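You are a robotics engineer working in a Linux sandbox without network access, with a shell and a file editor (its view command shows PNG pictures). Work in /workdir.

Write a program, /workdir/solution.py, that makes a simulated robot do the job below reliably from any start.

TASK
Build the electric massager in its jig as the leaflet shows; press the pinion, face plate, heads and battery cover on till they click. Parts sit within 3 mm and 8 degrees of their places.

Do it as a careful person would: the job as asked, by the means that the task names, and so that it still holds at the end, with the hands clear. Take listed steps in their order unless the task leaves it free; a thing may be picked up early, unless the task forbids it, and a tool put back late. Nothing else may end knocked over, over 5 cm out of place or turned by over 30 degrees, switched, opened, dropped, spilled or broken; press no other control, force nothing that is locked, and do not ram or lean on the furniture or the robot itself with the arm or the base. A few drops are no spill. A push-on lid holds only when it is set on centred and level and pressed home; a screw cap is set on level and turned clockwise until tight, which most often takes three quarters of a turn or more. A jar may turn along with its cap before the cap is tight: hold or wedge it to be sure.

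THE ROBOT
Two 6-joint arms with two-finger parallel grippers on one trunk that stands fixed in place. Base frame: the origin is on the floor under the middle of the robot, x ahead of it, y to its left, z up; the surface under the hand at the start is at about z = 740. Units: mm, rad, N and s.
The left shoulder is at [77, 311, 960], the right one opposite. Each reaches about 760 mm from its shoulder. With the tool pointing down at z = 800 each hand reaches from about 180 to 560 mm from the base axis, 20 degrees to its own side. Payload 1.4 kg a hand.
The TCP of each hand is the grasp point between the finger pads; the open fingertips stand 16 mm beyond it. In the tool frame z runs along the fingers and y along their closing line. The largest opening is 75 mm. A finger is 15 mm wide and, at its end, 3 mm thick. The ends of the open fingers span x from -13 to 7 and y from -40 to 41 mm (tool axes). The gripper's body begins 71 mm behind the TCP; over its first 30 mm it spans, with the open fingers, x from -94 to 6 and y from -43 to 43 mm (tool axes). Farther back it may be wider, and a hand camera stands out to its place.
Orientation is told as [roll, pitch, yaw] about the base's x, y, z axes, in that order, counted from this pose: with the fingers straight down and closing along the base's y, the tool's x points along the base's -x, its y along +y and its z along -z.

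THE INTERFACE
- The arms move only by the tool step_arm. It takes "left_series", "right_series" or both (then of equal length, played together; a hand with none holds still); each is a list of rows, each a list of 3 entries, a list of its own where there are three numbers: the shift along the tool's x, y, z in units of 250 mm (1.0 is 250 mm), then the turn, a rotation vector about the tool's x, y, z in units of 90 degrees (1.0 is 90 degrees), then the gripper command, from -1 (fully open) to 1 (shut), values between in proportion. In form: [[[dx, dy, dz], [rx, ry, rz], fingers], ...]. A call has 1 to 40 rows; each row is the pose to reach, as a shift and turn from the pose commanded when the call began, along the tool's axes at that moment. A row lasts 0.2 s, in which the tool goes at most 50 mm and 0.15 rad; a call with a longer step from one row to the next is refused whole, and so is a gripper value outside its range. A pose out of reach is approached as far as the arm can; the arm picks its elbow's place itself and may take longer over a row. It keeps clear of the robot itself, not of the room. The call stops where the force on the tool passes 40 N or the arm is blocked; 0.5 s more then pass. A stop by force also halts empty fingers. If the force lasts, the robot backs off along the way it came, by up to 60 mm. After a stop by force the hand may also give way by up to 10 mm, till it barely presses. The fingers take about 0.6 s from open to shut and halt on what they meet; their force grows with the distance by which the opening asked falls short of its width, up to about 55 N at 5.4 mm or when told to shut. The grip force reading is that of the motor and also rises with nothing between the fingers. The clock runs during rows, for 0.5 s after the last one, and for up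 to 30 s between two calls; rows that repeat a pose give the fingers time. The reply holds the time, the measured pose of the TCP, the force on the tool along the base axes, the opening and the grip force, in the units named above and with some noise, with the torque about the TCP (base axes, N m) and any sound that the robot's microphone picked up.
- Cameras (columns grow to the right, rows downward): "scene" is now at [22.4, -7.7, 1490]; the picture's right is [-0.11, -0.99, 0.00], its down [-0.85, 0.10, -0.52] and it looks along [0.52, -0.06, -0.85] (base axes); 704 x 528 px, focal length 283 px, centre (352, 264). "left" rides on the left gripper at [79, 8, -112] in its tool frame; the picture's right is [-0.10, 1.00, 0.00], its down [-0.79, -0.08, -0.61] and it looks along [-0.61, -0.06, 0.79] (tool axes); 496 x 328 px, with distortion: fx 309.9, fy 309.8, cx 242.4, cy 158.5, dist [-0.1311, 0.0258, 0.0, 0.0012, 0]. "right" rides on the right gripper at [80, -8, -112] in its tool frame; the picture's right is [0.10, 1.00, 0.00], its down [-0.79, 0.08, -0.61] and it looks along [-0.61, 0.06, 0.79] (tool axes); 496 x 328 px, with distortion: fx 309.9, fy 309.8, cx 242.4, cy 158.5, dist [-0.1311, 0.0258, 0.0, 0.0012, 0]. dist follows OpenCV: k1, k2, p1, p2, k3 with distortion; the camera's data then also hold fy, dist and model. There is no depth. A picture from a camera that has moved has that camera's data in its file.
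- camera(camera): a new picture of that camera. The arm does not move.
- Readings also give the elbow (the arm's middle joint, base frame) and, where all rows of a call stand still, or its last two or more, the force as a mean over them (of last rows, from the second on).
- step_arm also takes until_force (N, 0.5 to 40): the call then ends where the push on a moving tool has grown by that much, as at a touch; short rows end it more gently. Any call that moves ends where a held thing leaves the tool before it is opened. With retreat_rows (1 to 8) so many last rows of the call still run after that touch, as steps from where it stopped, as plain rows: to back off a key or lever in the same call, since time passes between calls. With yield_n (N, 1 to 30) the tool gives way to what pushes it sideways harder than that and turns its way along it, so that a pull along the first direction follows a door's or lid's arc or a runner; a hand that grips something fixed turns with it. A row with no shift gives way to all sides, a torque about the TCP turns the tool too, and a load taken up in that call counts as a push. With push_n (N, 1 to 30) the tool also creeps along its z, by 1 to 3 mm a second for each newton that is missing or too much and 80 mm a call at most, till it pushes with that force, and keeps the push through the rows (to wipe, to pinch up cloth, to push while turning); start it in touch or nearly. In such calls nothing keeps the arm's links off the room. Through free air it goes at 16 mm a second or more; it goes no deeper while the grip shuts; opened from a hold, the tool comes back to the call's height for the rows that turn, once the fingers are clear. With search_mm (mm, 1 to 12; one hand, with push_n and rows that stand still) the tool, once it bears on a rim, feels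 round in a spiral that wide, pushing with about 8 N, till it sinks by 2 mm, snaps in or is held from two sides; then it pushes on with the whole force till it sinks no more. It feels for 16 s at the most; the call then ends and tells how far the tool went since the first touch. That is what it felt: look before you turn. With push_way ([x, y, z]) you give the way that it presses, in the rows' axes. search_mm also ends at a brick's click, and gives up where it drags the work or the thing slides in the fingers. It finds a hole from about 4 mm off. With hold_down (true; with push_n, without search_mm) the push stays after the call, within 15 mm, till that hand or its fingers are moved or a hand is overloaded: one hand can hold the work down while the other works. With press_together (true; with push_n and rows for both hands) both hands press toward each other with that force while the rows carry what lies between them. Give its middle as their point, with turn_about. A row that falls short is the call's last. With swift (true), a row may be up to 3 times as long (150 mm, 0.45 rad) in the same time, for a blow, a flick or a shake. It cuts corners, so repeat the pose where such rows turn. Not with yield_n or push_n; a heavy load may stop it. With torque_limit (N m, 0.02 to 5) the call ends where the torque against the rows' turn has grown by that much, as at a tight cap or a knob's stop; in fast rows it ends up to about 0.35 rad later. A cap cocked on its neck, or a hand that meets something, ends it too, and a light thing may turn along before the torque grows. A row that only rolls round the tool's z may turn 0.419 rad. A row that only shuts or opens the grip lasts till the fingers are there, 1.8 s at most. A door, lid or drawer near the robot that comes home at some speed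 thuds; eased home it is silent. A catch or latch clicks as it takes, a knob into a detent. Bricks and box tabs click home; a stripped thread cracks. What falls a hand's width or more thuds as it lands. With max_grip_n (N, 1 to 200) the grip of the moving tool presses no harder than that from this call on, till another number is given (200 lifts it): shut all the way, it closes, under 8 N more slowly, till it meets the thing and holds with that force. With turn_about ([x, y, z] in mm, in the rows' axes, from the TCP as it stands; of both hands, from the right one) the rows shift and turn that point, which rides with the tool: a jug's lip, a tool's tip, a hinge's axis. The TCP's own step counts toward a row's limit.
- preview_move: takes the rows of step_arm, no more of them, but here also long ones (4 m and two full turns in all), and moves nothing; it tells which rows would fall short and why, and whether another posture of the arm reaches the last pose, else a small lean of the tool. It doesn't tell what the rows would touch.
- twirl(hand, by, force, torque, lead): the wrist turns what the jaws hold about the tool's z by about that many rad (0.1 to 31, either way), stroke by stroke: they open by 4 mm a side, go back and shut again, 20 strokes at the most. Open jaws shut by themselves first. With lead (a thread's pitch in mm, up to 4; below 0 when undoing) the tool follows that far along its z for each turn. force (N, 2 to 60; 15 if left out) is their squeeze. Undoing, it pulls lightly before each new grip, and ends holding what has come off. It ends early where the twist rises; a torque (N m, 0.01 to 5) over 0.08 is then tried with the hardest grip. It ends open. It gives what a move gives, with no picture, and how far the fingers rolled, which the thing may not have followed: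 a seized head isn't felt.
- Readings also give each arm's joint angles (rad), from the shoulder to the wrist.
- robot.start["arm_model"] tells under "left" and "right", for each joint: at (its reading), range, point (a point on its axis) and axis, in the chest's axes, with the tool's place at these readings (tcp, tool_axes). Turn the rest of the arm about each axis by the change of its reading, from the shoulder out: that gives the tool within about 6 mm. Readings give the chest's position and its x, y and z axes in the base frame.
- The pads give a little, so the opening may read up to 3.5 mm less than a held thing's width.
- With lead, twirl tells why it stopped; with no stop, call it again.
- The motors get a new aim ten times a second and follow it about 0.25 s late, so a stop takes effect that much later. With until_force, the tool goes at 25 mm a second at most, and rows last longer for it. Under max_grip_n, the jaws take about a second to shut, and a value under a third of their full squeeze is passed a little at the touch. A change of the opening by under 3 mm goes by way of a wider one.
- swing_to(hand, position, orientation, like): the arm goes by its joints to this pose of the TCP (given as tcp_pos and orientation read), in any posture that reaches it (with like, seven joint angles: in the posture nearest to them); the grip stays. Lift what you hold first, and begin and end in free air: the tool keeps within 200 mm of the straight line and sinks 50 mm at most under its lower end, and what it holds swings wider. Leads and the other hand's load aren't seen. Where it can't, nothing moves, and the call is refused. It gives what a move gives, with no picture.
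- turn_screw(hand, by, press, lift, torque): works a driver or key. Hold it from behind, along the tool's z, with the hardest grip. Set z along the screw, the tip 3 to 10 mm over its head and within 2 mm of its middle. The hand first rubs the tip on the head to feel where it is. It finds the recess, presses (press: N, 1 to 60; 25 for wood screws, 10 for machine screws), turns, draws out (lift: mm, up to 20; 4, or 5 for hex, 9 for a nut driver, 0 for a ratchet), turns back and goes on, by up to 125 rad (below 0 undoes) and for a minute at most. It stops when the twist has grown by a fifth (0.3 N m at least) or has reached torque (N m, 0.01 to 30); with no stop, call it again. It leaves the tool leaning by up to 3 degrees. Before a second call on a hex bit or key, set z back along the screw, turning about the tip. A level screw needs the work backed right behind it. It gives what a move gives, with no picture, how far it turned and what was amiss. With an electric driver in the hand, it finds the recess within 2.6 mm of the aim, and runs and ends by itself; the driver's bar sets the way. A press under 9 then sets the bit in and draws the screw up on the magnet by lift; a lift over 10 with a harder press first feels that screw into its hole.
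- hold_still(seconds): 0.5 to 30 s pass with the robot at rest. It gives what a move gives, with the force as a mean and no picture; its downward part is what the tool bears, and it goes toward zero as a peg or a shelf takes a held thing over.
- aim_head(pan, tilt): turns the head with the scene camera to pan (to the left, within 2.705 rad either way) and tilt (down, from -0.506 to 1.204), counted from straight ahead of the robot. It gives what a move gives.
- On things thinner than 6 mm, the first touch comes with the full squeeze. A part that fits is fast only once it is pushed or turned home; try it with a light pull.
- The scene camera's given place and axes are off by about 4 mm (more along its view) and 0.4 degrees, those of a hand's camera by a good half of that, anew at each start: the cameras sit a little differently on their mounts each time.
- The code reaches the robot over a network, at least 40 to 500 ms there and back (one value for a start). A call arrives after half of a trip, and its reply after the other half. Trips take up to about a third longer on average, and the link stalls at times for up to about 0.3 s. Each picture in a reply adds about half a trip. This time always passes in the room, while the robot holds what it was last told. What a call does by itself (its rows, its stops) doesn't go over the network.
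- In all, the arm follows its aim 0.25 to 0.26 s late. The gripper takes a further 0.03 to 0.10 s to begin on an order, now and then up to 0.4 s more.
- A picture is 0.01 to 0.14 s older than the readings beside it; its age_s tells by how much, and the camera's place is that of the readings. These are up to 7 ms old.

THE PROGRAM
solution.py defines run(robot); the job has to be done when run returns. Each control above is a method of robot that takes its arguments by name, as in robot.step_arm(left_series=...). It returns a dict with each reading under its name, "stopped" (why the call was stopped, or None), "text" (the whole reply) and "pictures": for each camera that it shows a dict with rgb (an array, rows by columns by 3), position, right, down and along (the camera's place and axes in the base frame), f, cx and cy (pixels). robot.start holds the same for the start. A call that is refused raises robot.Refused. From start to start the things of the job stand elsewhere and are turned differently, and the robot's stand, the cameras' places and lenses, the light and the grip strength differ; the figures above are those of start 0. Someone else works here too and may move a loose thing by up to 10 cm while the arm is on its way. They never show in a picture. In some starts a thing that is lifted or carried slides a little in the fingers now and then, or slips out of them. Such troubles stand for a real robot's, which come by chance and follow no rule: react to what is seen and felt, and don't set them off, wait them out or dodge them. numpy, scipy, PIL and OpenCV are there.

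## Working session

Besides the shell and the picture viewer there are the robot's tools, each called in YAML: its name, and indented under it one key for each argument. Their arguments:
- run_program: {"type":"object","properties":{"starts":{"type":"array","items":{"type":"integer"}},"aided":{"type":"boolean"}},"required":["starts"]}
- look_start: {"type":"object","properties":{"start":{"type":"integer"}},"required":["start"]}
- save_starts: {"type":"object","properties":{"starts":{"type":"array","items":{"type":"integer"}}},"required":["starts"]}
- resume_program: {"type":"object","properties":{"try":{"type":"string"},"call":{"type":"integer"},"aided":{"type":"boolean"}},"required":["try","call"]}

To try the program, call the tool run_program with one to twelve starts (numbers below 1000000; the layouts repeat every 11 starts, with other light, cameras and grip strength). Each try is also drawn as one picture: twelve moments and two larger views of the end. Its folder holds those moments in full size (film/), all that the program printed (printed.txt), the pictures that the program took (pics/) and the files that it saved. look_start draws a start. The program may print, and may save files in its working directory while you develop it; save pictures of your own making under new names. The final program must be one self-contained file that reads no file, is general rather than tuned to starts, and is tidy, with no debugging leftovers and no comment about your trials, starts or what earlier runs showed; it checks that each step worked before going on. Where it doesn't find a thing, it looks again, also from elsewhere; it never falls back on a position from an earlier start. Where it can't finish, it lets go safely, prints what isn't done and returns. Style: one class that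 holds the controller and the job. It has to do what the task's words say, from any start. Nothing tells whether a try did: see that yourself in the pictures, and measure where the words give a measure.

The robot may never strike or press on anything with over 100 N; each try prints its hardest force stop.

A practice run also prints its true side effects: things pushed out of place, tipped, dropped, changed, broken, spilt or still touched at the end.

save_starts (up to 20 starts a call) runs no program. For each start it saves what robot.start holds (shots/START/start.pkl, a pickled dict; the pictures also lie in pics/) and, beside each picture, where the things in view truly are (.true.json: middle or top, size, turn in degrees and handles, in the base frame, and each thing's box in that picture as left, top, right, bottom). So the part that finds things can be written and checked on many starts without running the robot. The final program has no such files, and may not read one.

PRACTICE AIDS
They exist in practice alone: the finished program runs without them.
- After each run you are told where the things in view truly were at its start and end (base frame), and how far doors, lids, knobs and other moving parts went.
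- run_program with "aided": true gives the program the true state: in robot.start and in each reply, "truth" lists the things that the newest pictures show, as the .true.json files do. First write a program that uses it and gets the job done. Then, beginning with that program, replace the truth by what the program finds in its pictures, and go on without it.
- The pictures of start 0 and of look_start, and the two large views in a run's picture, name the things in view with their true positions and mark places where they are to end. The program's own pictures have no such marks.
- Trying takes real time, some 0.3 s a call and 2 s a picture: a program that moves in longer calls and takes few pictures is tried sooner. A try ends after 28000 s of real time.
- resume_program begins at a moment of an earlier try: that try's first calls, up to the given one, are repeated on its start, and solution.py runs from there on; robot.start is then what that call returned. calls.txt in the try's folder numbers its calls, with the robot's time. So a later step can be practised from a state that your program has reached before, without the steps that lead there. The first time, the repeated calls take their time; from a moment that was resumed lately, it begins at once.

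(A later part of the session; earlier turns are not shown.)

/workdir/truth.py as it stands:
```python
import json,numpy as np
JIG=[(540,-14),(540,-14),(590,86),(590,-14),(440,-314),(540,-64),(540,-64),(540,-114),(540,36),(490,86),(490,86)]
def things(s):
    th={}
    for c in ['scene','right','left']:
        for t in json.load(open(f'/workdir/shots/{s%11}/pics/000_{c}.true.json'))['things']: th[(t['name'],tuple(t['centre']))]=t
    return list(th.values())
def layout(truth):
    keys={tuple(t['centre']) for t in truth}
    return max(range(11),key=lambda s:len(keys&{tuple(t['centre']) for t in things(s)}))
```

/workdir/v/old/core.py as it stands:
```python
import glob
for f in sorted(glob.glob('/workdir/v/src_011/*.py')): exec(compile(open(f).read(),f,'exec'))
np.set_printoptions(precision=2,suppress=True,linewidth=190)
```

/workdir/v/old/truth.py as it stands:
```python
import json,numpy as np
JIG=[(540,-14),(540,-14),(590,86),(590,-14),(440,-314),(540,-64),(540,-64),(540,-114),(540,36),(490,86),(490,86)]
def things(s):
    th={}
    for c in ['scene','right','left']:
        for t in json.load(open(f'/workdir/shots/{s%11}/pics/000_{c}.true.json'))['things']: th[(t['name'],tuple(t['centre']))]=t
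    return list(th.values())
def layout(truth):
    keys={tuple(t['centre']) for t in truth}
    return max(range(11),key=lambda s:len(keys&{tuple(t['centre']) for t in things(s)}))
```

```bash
        """Stands the held thing on the table, with the tool about at the goal."""
        thing = arm.held
        self.travel(arm, raised(goal, HOVER_HEIGHT))
        self.descend(arm, raised(goal, TABLE + 4 - (goal @ thing.in_tool)[2, 3]))
        for _ in range(5):
            before = self.tool(arm)[2, 3]
            self.sink(arm, 5)
            if before - self.tool(arm)[2, 3] < 2 and (self.tool(arm) @ thing.in_tool)[2, 3] < TABLE + 4:
                break
        thing.frame = self.tool(arm) @ thing.in_tool
        thing.frame = upright([*thing.frame[:2, 3], TABLE], yaw_of(thing.frame))
        thing.relays += 1
        self.trace("set down", (self.tool(arm) @ thing.in_tool)[:3, 3], self.reply[arm.side + "_contact_force"])
        self.let_go(arm, thing.width + PICK_PLAY)
        self.keep_in_sight(thing, self.look(arm), 10)

    def move_aside(self, plan):
        self.pick(plan)
        self.set_down(plan.arm, plan.goal @ plan.grasp)

    def draw_in(self, plate):
        """Draws the face plate nearer, with the shut fingertips hooked in one of its holes."""
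        centre = plate.frame[:3, 3]
        inward = unit((self.nearest_arm(plate.frame).base - centre) * [1, 1, 0])
        outline = np.vstack([ring(PLATE.radius, z)[:, :3] for z in (4, 20)]) + centre
        pulls = [(length * np.cos(angle) - 10 * abs(angle), turn(Z * angle) @ inward * length)
                 for angle in np.radians(np.arange(-50, 51, 10)) for length in range(30, 101, 10)
                 if all(self.room(outline + turn(Z * angle) @ inward * way, plate) > 5 for way in range(10, length + 1, 10))]

        def hook():
            return max(carry(plate.frame, np.c_[PINS, [4] * 4]), key=lambda hole: hole @ pull) - 3 * inward

        for _, pull in sorted(pulls, key=lambda option: -option[0])[::4]:
            touch = self.best_touch(plate, [hook() + share * pull for share in (0, 0.5, 1)])
            if touch:
                break
        else:
            raise Setback("the face plate is out of reach")
        arm, axes = touch
        self.trace("DRAG", arm.side, pull, np.degrees(np.arccos(-axes[2, 2])), ease_of(arm, touching(hook(), axes)))
        self.go(arm, raised(touching(hook(), axes), HOVER_HEIGHT), 0.0)
        self.keep_in_sight(plate, self.look(arm), 14)
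        for _ in range(3):
            self.descend(arm, raised(touching(hook(), axes), 9))
            view = self.look(arm)
            self.keep_in_sight(plate, view, 5)
            self.trace("hook miss", difference(view.tool, raised(touching(hook(), axes), 9)))
            if np.linalg.norm((carry(view.tool, FINGER_APEX) - hook())[:2]) < 2.5:
                break
        path = [hook() + pull * share for share in np.r_[0, 0, 0, np.linspace(0, 1, 25)]]
        self.play(arm, angles_to_read(arm, np.array([touching(point, axes) for point in path])), force=5.0)
        self.trace("dragged", carry(self.tool(arm), FINGER_APEX) - path[-1], self.reply[arm.side + "_contact_force"])
        self.let_go(arm, 0.0)
        self.forget(plate)
        self.last_seen = centre + pull

    # ------------------------------------------------------------ placing

    def measure_held(self, arm):
        """Where the held thing is against the housing, and the direction in which the camera sees it."""
        thing, view = arm.held, self.look_at_housing(arm)
        part, seen = thing.part, self.with_things(view, thing)
        prior = view.tool @ thing.as_gripped
        first = locate(part.shape, seen, view.tool @ thing.in_tool, 10, held_trust(view.tool, part, 3.0), tooth_turns(part.shape))
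        prior = prior @ upright(0 * Z, 0 if part.symmetry == np.pi else yaw_of(inverse(prior) @ first.frame))
        found = fit(part.shape, [seen], first.frame, prior, held_trust(view.tool, part, 1.0), FINE)
        self.trace("held", first.match, found.match, difference(first.frame, found.frame), difference(found.frame, prior), views=[seen], found=found, form=part.shape)
        if first.match > 1.15 * found.match:
            found = first
            thing.as_gripped = inverse(view.tool) @ found.frame
        if found.match < 0.3:
            raise Setback(f"the {part.name} isn't seen in the fingers")
        thing.in_tool = inverse(view.tool) @ found.frame
        return found.frame, unit(carry(found.frame, Z * part.height / 2) - view.frame[:3, 3])

    def insert(self, plan, seat):
        """Brings the held part to its seat. It is lowered again and again, each time by what the
        last landing has taught, till it goes in."""
        arm, thing, part = plan.arm, plan.thing, plan.thing.part
        seat = turned_like(seat, plan.goal @ plan.grasp @ thing.in_tool, part.symmetry)
        above = part.clear + 3
        self.travel(arm, raised(seat, above + RUN_UP) @ inverse(thing.in_tool))
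        outward = unit((seat[:3, 3] - arm.base) * [1, 1, 0])
        bias, probe, height_errors, swept = -0.7 * outward, np.zeros(3), [], None
        probes, hovers = iter(PROBES), 0
        while True:
            frame, sight_line = self.measure_held(arm)
            if swept is not None and abs(frame[2, 3] - seat[2, 3] - part.entry) < 3.5:
                height_errors.append(seat[2, 3] + part.entry - frame[2, 3])
            frame = pose(depth_correction(height_errors, sight_line)) @ frame
            seat = turned_like(seat, frame, part.symmetry)
            offset = frame @ inverse(self.tool(arm) @ thing.in_tool)
            miss = (frame[:3, 3] - seat[:3, 3]) * [1, 1, 0]
            self.trace("align", difference(frame, seat), depth_correction(height_errors, sight_line))
            if swept is not None:
                bias = np.clip(bias - 0.6 * (miss - 1.25 * swept - probe), -4, 4)
                self.relax(arm)
            elif hovers == 0 or (hovers < 4 and np.linalg.norm(miss) > 2):
                hovers += 1
                self.descend(arm, inverse(offset) @ raised(seat, above) @ inverse(thing.in_tool))
                continue
            along, across = next(probes, (None, None))
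            if along is None:
                raise Setback(f"the {part.name} won't go in")
            ahead = unit(sight_line * [1, 1, 0])
            probe = along * ahead + across * np.cross(Z, ahead)
            goal = inverse(offset) @ pose(bias + probe) @ raised(seat, above) @ inverse(thing.in_tool)
            self.trace("try", bias, probe)
            swept = self.lower(arm, goal, lambda: (offset @ self.tool(arm) @ thing.in_tool - seat)[:3, 3])
            if swept is None:
                thing.frame, thing.seated = seat, True
                return

    def lower(self, arm, goal, off_seat):
        """Lowers the held part from the goal on to its seat and presses it home. Gives None if it
        has gone in, else how far it slid sideways on what it met."""
        part, latched = arm.held.part, self.latched
        self.play(arm, self.descent(arm, goal, part.clear + 3 - max(part.entry - 7, -1)))
        landed = off_seat()
        self.trace("lowered", landed, self.reply[arm.side + "_contact_force"])
        if part.inside < landed[2] < part.entry + 3.5:
            self.sink(arm, 4)
            self.trace("urged", off_seat(), self.reply[arm.side + "_contact_force"])
        swept = (off_seat() - landed) * [1, 1, 0]
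        if 1 < off_seat()[2] < part.inside + 0.5 and self.latched == latched:
            self.sink(arm, off_seat()[2] + 2)
            self.trace("home", off_seat(), self.reply[arm.side + "_contact_force"])
        for force in (6, 10, 14, 18, 22, 26) if part.press_at else (4,):
            clicked = self.latched > latched
            if off_seat()[2] > part.entry + (1.5 if force < 12 else -1.5):
                break
            self.press(arm, force)
            self.trace("pressed", off_seat(), self.reply[arm.side + "_contact_force"], force)
            if clicked:
                break
        if part.press_at:
            return None if self.latched > latched or off_seat()[2] < 0.5 else swept
        return None if off_seat()[2] < 2.0 and np.linalg.norm(off_seat()[:2]) < 4 else swept

    def release(self, arm):
        """Lets go of a seated part, opening as wide as its neighbours allow."""
        thing = arm.held
        tool, width = thing.frame @ inverse(thing.in_tool), thing.width + PAD_GIVE
        play = next((play for play in RELEASE_PLAYS if self.hand_room(arm, tool, round(width + play, 1), thing) > 2), RELEASE_PLAYS[-1])
        self.trace("release", play)
        self.let_go(arm, width + play)

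    def inspect(self, arm, thing):
        """Checks that a part that has no click to show for it rests on its seat."""
        with contextlib.suppress(Setback):
            seen, form = self.with_things(self.look_at_housing(arm), thing), thing.part.shape
            found = locate(form, seen, thing.frame, 14, trust_of(2, 2, 3, 2, 2, 5), tooth_turns(form))
            self.trace("rests at", difference(found.frame, thing.frame), found.match, views=[seen], found=found, form=form)
            if found.match < 0.25 and shown_share(seen, form, thing.frame) > 0.3:
                thing.seated = False
                self.forget(thing)
            elif found.match > 0.4 and found.frame[2, 3] > thing.frame[2, 3] + 3:
                thing.frame, thing.seated = found.frame, False

    def press_again(self, thing):
        """Presses a seated part with the shut fingertips till it clicks."""
        spots = [carry(thing.frame, np.array(thing.part.press_at) * [1, side, 1]) for side in (1, -1)]
        spot = min(spots, key=lambda spot: spot[0])
        touch = self.best_touch(thing, [spot])
        if touch is None:
            return
        arm, axes = touch
        goal, latched = touching(spot, axes), self.latched
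        self.go(arm, raised(goal, 30), 0.0)
        for height in (8, 2):
            offset = self.look_at_housing(arm).tool @ inverse(self.tool(arm))
            self.descend(arm, inverse(offset) @ raised(goal, height))
        self.sink(arm, 5)
        for force in (3, 6, 9, 12, 15):
            clicked = self.latched > latched
            self.press(arm, force)
            self.trace("tapped", thing.part.name, difference(offset @ self.tool(arm), goal)[:3], self.reply[arm.side + "_contact_force"], force)
            if clicked or np.linalg.norm((offset @ self.tool(arm) - goal)[:3, 3]) > 7:
                break
        self.let_go(arm, 0.0)

    def secure(self, last):
        """Presses the snap-fitted parts again, the likeliest first, while one isn't known to hold."""
        fitted = self.seated(PINION, PLATE, HEAD, COVER)
        suspects = [thing for thing in fitted if thing.part is not PINION or not self.seated(PLATE)]
        suspects.sort(key=lambda thing: (thing is not last, thing.part is not PLATE))
        for thing in suspects + suspects[:2]:
            if self.latched >= len(fitted):
                break
            try:
                self.press_again(thing)
            except Setback as setback:
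                self.trace("SETBACK", setback)
                self.recover()
        holds = self.latched >= len(fitted)
        self.latched = len(fitted)
        return holds

    # ------------------------------------------------------------ the steps

    def recover(self):
        """Gets both hands empty and clear after a setback."""
        for arm in self.arms:
            self.trace("RECOVER", arm, when=arm.held is not None)
            for _ in range(2):
                if arm.held and not arm.held.seated and arm.gap > arm.held.width - 5:
                    with contextlib.suppress(Setback):
                        self.relax(arm)
                        self.set_down(arm, arm.held.taken_at)
            if arm.held and not arm.held.seated:
                arm.held.frame = self.tool(arm) @ arm.held.in_tool
                self.forget(arm.held)
            arm.held = None
            if not arm.parked:
                with contextlib.suppress(Setback):
                    self.let_go(arm, min(FULL_GAP, arm.gap + 6) if arm.asked_gap == 0 else arm.asked_gap)

    def lay_out(self):
        """Moves parts that the finished head would put out of reach."""
        for thing in [thing for part in (HEAD, SWITCH, BATTERY, COVER) for thing in self.loose(part)]:
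            real, spot = self.things, [*(self.jig[:2, 3] - [130, 0]), TABLE + 100]
            self.things = real + [Record(part=HEAD, frame=self.jig @ seat, seated=True) for seat in HEAD.seats]
            self.known_room = {}
            shut_in = np.linalg.norm((thing.frame - self.jig)[:2, 3]) < 200 and not any(
                self.best_transfer(thing, thing.frame, upright(spot, yaw), False) for yaw in (0, 0.8, 1.6, 2.4))
            self.things, self.known_room = real, {}
            plan = shut_in and self.best_relay(thing, self.jig @ thing.part.seats[0])
            self.trace("lay out", thing.part.name, bool(plan), when=shut_in)
            if plan:
                try:
                    self.move_aside(plan)
                except Setback as setback:
                    self.trace("SETBACK", setback)
                    self.recover()

    def install(self, part, seat):
        """Gets a part of this kind on to the seat. Gives it, or None if that fails."""
        for _ in range(10):
            try:
                if not self.search(lambda: self.loose(part), self.last_seen, 90):
                    return None
                plan = self.best_plan(part, seat)
                if plan and plan.seated:
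                    self.pick(plan)
                    self.insert(plan, seat)
                    self.release(plan.arm)
                    if not part.press_at:
                        self.inspect(plan.arm, plan.thing)
                elif plan:
                    self.move_aside(plan)
                else:
                    self.make_way(self.loose(part)[0])
            except Setback as setback:
                self.trace("SETBACK", setback)
                self.recover()
            for thing in self.seated(part):
                if np.linalg.norm((thing.frame - seat)[:3, 3]) < 1:
                    return thing
        return None

    def make_way(self, thing):
        """Tries to make a thing that can't be gripped easier to get at."""
        if thing.part is PLATE and np.linalg.norm((thing.frame[:3, 3] - self.nearest_arm(thing.frame).base)[:2]) > 600:
            return self.draw_in(thing)
        plan = self.clearing_plan(thing)
        return self.move_aside(plan) if plan else self.forget(thing)

    def prepare(self):
        """Finds the jig, learns the arms' errors and finds the parts. Tells whether the work can begin."""
        for arm in self.arms:
            with contextlib.suppress(Setback):
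                self.park(arm)
        if not self.find_jig() or not all(self.calibrate(arm) for arm in self.arms):
            return False
        self.search(lambda: all(len(self.loose(part)) == len(part.seats) for part in LEAFLET_ORDER), self.jig[:3, 3], 400)
        self.trace("found", len(self.things), len(self.leaflet))
        self.lay_out()
        return True

    def build(self):
        steps = [(part, seat) for part in LEAFLET_ORDER for seat in part.seats]
        if not self.prepare():
            print("The jig can't be seen well enough.")
        else:
            while steps:
                thing = self.install(steps[0][0], self.jig @ steps[0][1])
                if thing is None:
                    break
                if not self.secure(thing):
                    print(f"A click is missing after the {thing.part.name}, although all was pressed again.")
                steps.pop(0)
        for arm in self.arms:
            with contextlib.suppress(Setback):
                self.park(arm)
        print("Not fitted: " + ", ".join(part.name for part, _ in steps) + "." if steps else "The massager is built.")
E
python3 - <<'E'
p='/workdir/src/a_geometry.py';s=open(p).read()
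s=s.replace("import functools","import contextlib\nimport functools")
s=s.replace('''def tilt_of(frame):
    return np.arccos(np.clip(frame[2, 2], -1, 1))


''','')
s=s.replace('''def unit(vectors):''','''def turned_like(frame, other, symmetry):
    """The frame turned about its z as near to the other as the symmetry (0 for any turn) allows."""
    twist = yaw_of(other) - yaw_of(frame)
    return frame @ upright(0 * Z, twist - wrapped(twist, symmetry) if symmetry else twist)


def unit(vectors):''')
s=s.replace("def raised(frame, height):\n    return pose(Z * height) @ frame","def raised(frame, height):\n    return pose(Z * height) @ frame")
s=s.replace('''def colours_at(image, pixels):
    flat''','''def colours_at(image, pixels):
    if not pixels.size:
        return np.zeros(pixels.shape[:-1] + image.shape[2:], np.float32)
    flat''')
open(p,'w').write(s)
p='/workdir/src/b_shapes.py';s=open(p).read()
s=s.replace('''def grasp_frame(''','''def touching(point, axes):
    """The frame of a tool with these axes whose shut fingertips touch the point."""
    return pose(point - axes @ FINGER_APEX, axes)


def grasp_frame(''')
s+='''

def depth_correction(height_errors, sight_line):
    """The shift of a held part that makes up for the errors in its height, as they were felt on
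    landing. The camera is least sure of its distance, so they are put down mostly to that."""
    if not height_errors:
        return np.zeros(3)
    error = np.median(height_errors)
    along = np.clip(error * sight_line[2] / (sight_line[2] ** 2 + 0.12), -4, 4)
    return along * sight_line * [1, 1, 0] + error * Z
'''
open(p,'w').write(s)
p='/workdir/devwrap.py';s=open(p).read()
a=s.index("    def trace(s");b=s.index("        extra=''")
s=s[:a]+'''    def trace(s,*words,text=False,views=None,found=None,form=None,when=True):
        if not when: return
        if words[0]=='RECOVER':
            a=words[1];words=('RECOVER',a.held.part.name,a.gap,a.held.width,s.tool(a)[:3,3])
'''+s[b:]
a=s.index("class Aided")
s=s[:a]
s=s.replace("print(traceback.format_exc()[-900:])","print(traceback.format_exc()[-900:])")
open(p,'w').write(s)
E
cat > tplan.py <<'E'
from devwrap import *
LF=pickle.load(open('v/leaflets.pkl','rb'))
def setup(s):
    b=MassagerBuilder(Record(start=pickle.load(open(f'shots/{s}/start.pkl','rb'))))
    b.jig=pose([T.JIG[s][0],T.JIG[s][1]+28,740]);b.leaflet=LF[[k for k in LF if k%11==s][0]]
    b.things=[Record(part=KIND[t['name']],frame=upright([*t['centre'][:2],740],np.radians(t['yaw'])),seated=False,relays=0) for t in T.things(s) if t['name'] in KIND]
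    b.on_table=[b.jig[:2,3]]+[t.frame[:2,3] for t in b.things]
    return b
def desc(p):
    if p is None: return 'NONE'
    g=p.goal@p.grasp
    return f"{p.thing.part.name[-5:]}{'' if p.seated else '>'+str(p.goal[:2,3].astype(int))} {p.arm.side[0]} w{p.hold.width} L{np.degrees(p.lean):.0f} y{np.degrees(np.arctan2(-g[0,1],g[1,1])):.0f} r{p.room[0]:.0f}/{p.room[1]:.0f} m{p.merit:.1f}"
if __name__=='__main__':
  for s in map(int,sys.argv[1:]):
    b=setup(s);t0=time.time();out=[]
    def sd(p): out.append(desc(p));p.thing.frame=p.goal;p.thing.relays+=1
    b.move_aside=sd;b.lay_out();out.append('|')
    for part in LEAFLET_ORDER:
        for seat in part.seats:
            for k in range(3):
                if not b.loose(part): break
                p=b.best_plan(part,b.jig@seat)
                if not p: out.append(part.name+' NONE');t=b.loose(part)[0];t.frame=b.jig@seat;t.seated=True;break
                if p.seated: out.append(desc(p));p.thing.frame=b.jig@seat;p.thing.seated=True;break
                sd(p)
    print('==',s,'; '.join(out),round(time.time()-t0,1))
E
export OMP_NUM_THREADS=1; (python3 tplan.py 0 1 2 3 4 5 > v/p1.txt & python3 tplan.py 6 7 8 9 10 > v/p2.txt; wait; cat v/p1.txt v/p2.txt)
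```

```text
== 0 |; motor l w24 L30 y-40 r15/2 m2.3; inion l w12 L30 y-40 r10/5 m2.9; gear l w12 L30 y-0 r15/5 m2.9; gear r w12 L30 y30 r15/5 m2.9; gear l w12 L25 y10 r15/5 m3.0; gear l w12 L25 y-20 r15/5 m3.0; plate r w16 L30 y40 r11/5 m2.9; head r w26 L35 y30 r5/5 m2.8; head l w26 L40 y-70 r5/4 m2.4; head r w26 L35 y-10 r5/5 m2.7; witch>[370   0] l w16 L25 y-90 r9/10 m2.4; witch r w16 L25 y-0 r9/2 m2.4; ttery l w18 L40 y-0 r13/2 m2.0; cover r w56 L35 y90 r15/9 m2.8 4.6
== 1 |; motor r w24 L30 y40 r15/2 m2.3; inion r w12 L44 y-10 r3/5 m2.1; gear l w12 L30 y-0 r15/5 m2.9; gear r w12 L30 y30 r15/5 m2.9; gear l w12 L25 y10 r15/5 m3.0; gear l w12 L40 y-10 r11/5 m2.4; plate r w16 L40 y30 r11/4 m2.5; head l w26 L35 y10 r5/5 m2.8; head l w26 L35 y-70 r5/5 m2.6; head r w26 L35 y-10 r5/5 m2.7; head r w26 L35 y50 r5/4 m2.8; witch r w16 L25 y-0 r9/2 m2.4; ttery l w18 L40 y-0 r13/2 m2.0; cover r w56 L35 y90 r15/9 m2.8 7.6
== 2 |; motor l w24 L30 y-40 r15/2 m2.3; inion l w12 L44 y-30 r5/5 m2.3; gear l w12 L30 y-0 r15/5 m2.9; gear l w12 L35 y-0 r15/5 m2.8; gear l w12 L25 y-20 r15/5 m3.0; gear>[490 280] l w12 L47 y-0 r14/14 m2.8; gear l w12 L25 y-40 r15/5 m3.0; plate>[410 120] r w16 L40 y70 r8/8 m2.9; plate l w16 L30 y-40 r11/5 m2.9; head l w26 L35 y10 r5/5 m2.8; head l w26 L35 y0 r5/3 m2.4; head l w26 L25 y-30 r5/5 m2.9; head r w26 L47 y40 r3/5 m2.1; ttery>[390   0] r w18 L25 y90 r13/14 m2.3; ttery l w18 L35 y-0 r13/2 m2.3; cover r w54 L44 y-0 r15/2 m1.5 9.0
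== 3 |; motor l w24 L35 y-40 r15/2 m2.2; inion l w12 L35 y-30 r10/5 m2.7; gear l w12 L40 y-40 r15/5 m2.6; gear r w12 L40 y30 r9/5 m2.6; gear l w12 L30 y-30 r15/5 m2.9; gear l w12 L35 y-40 r15/5 m2.8; face plate NONE; head r w26 L44 y30 r5/5 m2.3; head r w26 L44 y0 r5/3 m1.9; head l w26 L35 y-40 r5/5 m2.8; head r w26 L35 y40 r5/4 m2.8; witch>[410 -20] l w42 L44 y-0 r9/10 m2.2; witch r w16 L30 y-0 r9/2 m2.3; ttery>[410 -20] l w18 L25 y-90 r13/14 m2.2; ttery r w18 L35 y-0 r13/2 m2.2; cover r w54 L30 y-0 r15/1 m1.8 20.0
== 4 |; motor>[410  40] l w24 L44 y20 r15/15 m2.2; motor r w24 L20 y-90 r15/2 m2.3; inion r w12 L25 y40 r7/5 m2.9; gear r w12 L25 y60 r15/5 m3.0; gear r w12 L25 y50 r15/5 m3.0; gear r w12 L30 y30 r15/5 m2.9; gear r w12 L30 y40 r15/5 m2.9; plate r w16 L25 y40 r11/5 m3.0; head r w26 L25 y-0 r5/4 m2.9; head r w26 L25 y-80 r5/5 m2.9; head r w26 L25 y-30 r5/5 m2.9; head r w26 L35 y50 r5/4 m2.8; witch>[ 430 -540] r w42 L44 y-0 r4/10 m2.3; witch r w16 L25 y-0 r9/2 m2.4; ttery r w42 L25 y-90 r13/6 m3.0; cover r w56 L35 y-90 r15/9 m2.8 11.3
== 5 |; motor l w24 L35 y-40 r15/2 m2.2; inion l w12 L35 y-10 r10/5 m2.8; gear r w12 L30 y30 r15/5 m2.9; gear l w12 L40 y-50 r15/5 m2.6; gear l w12 L30 y-0 r15/5 m2.9; gear l w12 L35 y-40 r15/5 m2.8; plate r w16 L25 y50 r11/5 m3.0; head r w26 L30 y40 r5/5 m2.9; head r w26 L30 y0 r5/2 m2.4; head r w26 L30 y-10 r5/4 m2.9; head r w26 L35 y40 r4/4 m2.8; witch>[370   0] l w16 L25 y-90 r9/10 m2.4; witch r w42 L25 y90 r9/2 m2.4; ttery r w42 L40 y90 r13/7 m2.5; cover r w56 L30 y90 r15/9 m2.9 7.6
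== 6 ttery>[ 490 -280] r w18 L35 y90 r2/14 m2.8; |; motor l w24 L35 y-40 r15/2 m2.2; inion l w12 L40 y-40 r10/5 m2.6; gear r w12 L30 y20 r15/5 m2.9; gear l w12 L40 y-50 r12/5 m2.6; gear l w12 L30 y0 r15/5 m2.9; gear l w12 L44 y-30 r14/5 m2.1; plate r w16 L25 y40 r11/5 m3.0; head r w26 L30 y30 r5/5 m2.9; head r w26 L30 y-0 r5/2 m2.4; head r w26 L30 y-10 r5/4 m2.9; head r w26 L35 y40 r3/4 m2.7; witch>[390   0] l w16 L25 y-90 r9/10 m2.4; witch r w16 L25 y-0 r9/2 m2.4; ttery r w42 L30 y90 r13/6 m2.9; cover r w56 L30 y90 r15/9 m2.9 9.2
== 7 |; motor r w24 L20 y-0 r15/2 m2.3; inion l w12 L40 y-40 r4/5 m2.6; gear r w12 L25 y40 r15/5 m3.0; gear r w12 L30 y40 r15/5 m2.9; gear l w12 L35 y-20 r15/5 m2.8; gear l w12 L40 y-60 r15/5 m2.6; plate r w16 L25 y40 r11/5 m3.0; head r w26 L25 y40 r5/5 m2.9; head r w26 L25 y-0 r5/2 m2.4; head r w26 L25 y-30 r5/5 m2.9; head r w26 L35 y50 r5/4 m2.8; witch r w16 L35 y-0 r3/2 m2.2; ttery r w42 L25 y90 r12/6 m3.0; cover r w56 L25 y90 r15/9 m3.0 10.2
== 8 |; motor l w24 L25 y-0 r15/2 m2.3; inion l w12 L25 y-10 r7/5 m2.9; gear l w12 L25 y-0 r15/5 m3.0; gear l w12 L30 y-0 r15/5 m2.9; gear l w12 L25 y-40 r14/5 m3.0; gear l w12 L40 y-40 r9/5 m2.6; plate r w16 L35 y40 r11/5 m2.8; head l w26 L25 y-0 r5/4 m2.9; head r w26 L40 y0 r5/3 m2.0; head>[370   0] r w26 L44 y20 r5/6 m2.9; head l w26 L25 y-30 r5/5 m2.9; head r w26 L40 y10 r5/4 m2.4; witch l w16 L35 y-0 r9/2 m2.2; ttery l w18 L30 y-0 r13/2 m2.3; cover r w56 L40 y90 r15/9 m2.5 10.2
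== 9 |; motor l w24 L20 y-0 r15/2 m2.3; inion l w12 L25 y-90 r10/5 m2.9; gear l w12 L25 y70 r15/5 m3.0; gear l w12 L25 y0 r15/5 m3.0; gear l w12 L25 y-90 r15/5 m3.0; gear l w12 L25 y-90 r15/5 m3.0; plate r w16 L35 y40 r11/5 m2.8; head l w26 L25 y40 r5/5 m2.9; head l w26 L25 y-60 r5/5 m2.9; head l w26 L25 y-30 r4/5 m2.9; head r w26 L35 y40 r5/4 m2.8; witch l w16 L25 y-0 r9/2 m2.4; ttery l w18 L20 y-0 r13/2 m2.4; cover r w56 L30 y90 r15/9 m2.9 7.0
== 10 |; motor l w24 L20 y-0 r15/2 m2.3; inion l w12 L25 y-60 r10/5 m2.9; gear l w12 L25 y-0 r15/5 m3.0; gear l w12 L25 y30 r15/5 m3.0; gear l w12 L25 y30 r15/5 m3.0; gear l w12 L40 y20 r15/5 m2.5; plate l w16 L30 y-50 r11/5 m2.9; head l w26 L25 y70 r5/5 m2.9; head l w26 L25 y-60 r4/5 m2.9; head l w26 L25 y-20 r5/5 m2.9; head r w26 L35 y50 r5/4 m2.8; witch l w16 L25 y-0 r9/2 m2.4; ttery l w42 L25 y-90 r3/6 m2.9; cover r w56 L30 y90 r15/9 m2.9 5.4
```

```bash
cd /workdir && ls && wc -l src/*.py && cat devwrap.py && cat core.py
```

```text
__pycache__
an1.py
an10.py
an11.py
an12.py
an13.py
an14.py
an15.py
an16.py
an17.py
an2.py
an3.py
an4.py
an5.py
an6.py
an7.py
an8.py
an9.py
ba0.py
cal_fing.py
cal_jig.py
cal_parts.py
core.py
data.py
dbg.py
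dev0.py
devwrap.py
dv.py
exp1.py
geo.py
kin.py
mkstate.py
mkviews.py
mont.py
pics
refit.py
runs
sc.py
shots
solution.py
src
start0
t1.py
t2.py
t3.py
t4.py
t5.py
t6.py
tplan.py
truth.py
v
  370 src/a_geometry.py
  310 src/b_shapes.py
  136 src/c_arm.py
  109 src/d_finding.py
  935 src/e_job.py
 1860 total
import re,core,pickle,time,os,traceback,sys
from core import *
import truth as T
KIND={'nylon gear':GEAR,'switch module':SWITCH,'battery pack':BATTERY,'small motor':MOTOR,'brass pinion':PINION,'massage head':HEAD,'battery cover':COVER,'face plate':PLATE}
class Recorder:
    def __init__(s,robot):
        s.robot=robot;s.start=robot.start;s.Refused=robot.Refused;s.f=open('rec.pkl','wb');s.n=0;pickle.dump(('start',{},robot.start),s.f)
    def __getattr__(s,name):
        def call(**kw):
            r=getattr(s.robot,name)(**kw);s.n+=1;s.last=r;pickle.dump((name,kw,r),s.f);s.f.flush();return r
        return call
def records(folder):
    with open(folder+'/rec.pkl','rb') as f:
        while True:
            try: yield pickle.load(f)
            except EOFError: return
class Done(Exception): pass
class Replay:
    def __init__(s,folder):
        s.it=records(folder);s.start=next(s.it)[2];s.n=0;s.Refused=RuntimeError
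    def __getattr__(s,name):
        def call(**kw):
            try: n,k,r=next(s.it)
            except StopIteration: raise Done('end of record')
            s.n+=1
            if n!=name or k.get('camera')!=kw.get('camera'): raise Done(f'diverged at {s.n}: {name} vs {n}')
            return r
        return call
def fmt(w):
    if isinstance(w,np.ndarray) and w.shape==(6,): w=np.r_[w[:3],np.degrees(w[3:])]
    if isinstance(w,(np.ndarray,list,tuple)): return '['+' '.join(fmt(x) for x in (w.tolist() if isinstance(w,np.ndarray) else w))+']'
    if isinstance(w,(float,np.floating)): return f'{w:.2f}' if abs(w)<1 else f'{w:.1f}'
    return str(w)
def overlay(view,items,scale=3,size=420,pad=25):
    im=cv2.resize(view.rgb.astype(np.uint8)[...,::-1],None,fx=scale,fy=scale,interpolation=cv2.INTER_CUBIC);allp=[]
    for form,frame in items:
        e,seen=visible_edges(view,form,frame)
        allp.append(project(view,carry(frame,e[:,:3])));e=e[seen]
        if not len(e): continue
        px,al,ac=edges_in_picture(view,e,frame)
        off,w=nearest_edges(edge_profiles(view,px,al,ac,e[:,9],3),1.0)
        for p,o,ww in zip(px,off,w):
            col=(0,255,0) if abs(o)<0.6 and ww>0.3 else (0,0,255) if ww>0.3 else (255,128,0)
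            cv2.circle(im,tuple(np.round(((p+.5)*scale-.5)*16).astype(int)),14,col,-1,cv2.LINE_AA,4)
    if pad is not None:
        p=allp[0];a=np.maximum((p.min(0)-pad)*scale,0).astype(int);b=np.maximum((p.max(0)+pad)*scale,a+9).astype(int)
        if a[0]<im.shape[1]-5 and a[1]<im.shape[0]-5: im=im[a[1]:b[1],a[0]:b[0]]
    if view.rgb.shape[0]==328: im=im[::-1,::-1]
    k=size/max(im.shape[:2]);return cv2.resize(im,None,fx=k,fy=k,interpolation=cv2.INTER_AREA if k<1 else cv2.INTER_CUBIC)
class Dev(MassagerBuilder):
    out='.'
    def trace(s,*words,text=False,views=None,found=None,form=None,when=True):
        if not when: return
        if words[0]=='RECOVER':
            a=words[1];words=('RECOVER',a.held.part.name,a.gap,a.held.width,s.tool(a)[:3,3])
        extra=''
        if text: extra=' | '+' / '.join(l for l in s.reply['text'].split('\n') if not re.match(r'(left|right)_[a-z_ ]+:|time_s|chest|head pan|(left|right) joints allow',l))
        with open(s.out+'/trace.txt','a') as f: print(f"{s.robot.n:3d} t{s.reply['time_s']:.0f}",*map(fmt,words),extra,file=f)
        if views:
            os.makedirs(s.out+'/ov',exist_ok=True)
            for k,v in enumerate(views): cv2.imwrite(f'{s.out}/ov/{s.robot.n:03d}_{k}.jpg',overlay(v,[(form,found.frame)]+([(JIG,s.jig)] if form is not JIG else [])))
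def go(robot,cls=Dev):
    t0=time.time();c0=time.process_time();r=Recorder(robot)
    try: cls(r).build()
    except Exception: print(traceback.format_exc()[-900:])
    print('calls',r.n,'real %.0f cpu %.0f'%(time.time()-t0,time.process_time()-c0))
import glob
for f in sorted(glob.glob('/workdir/src/*.py')): exec(compile(open(f).read(),f,'exec'))
np.set_printoptions(precision=2,suppress=True,linewidth=190)
```

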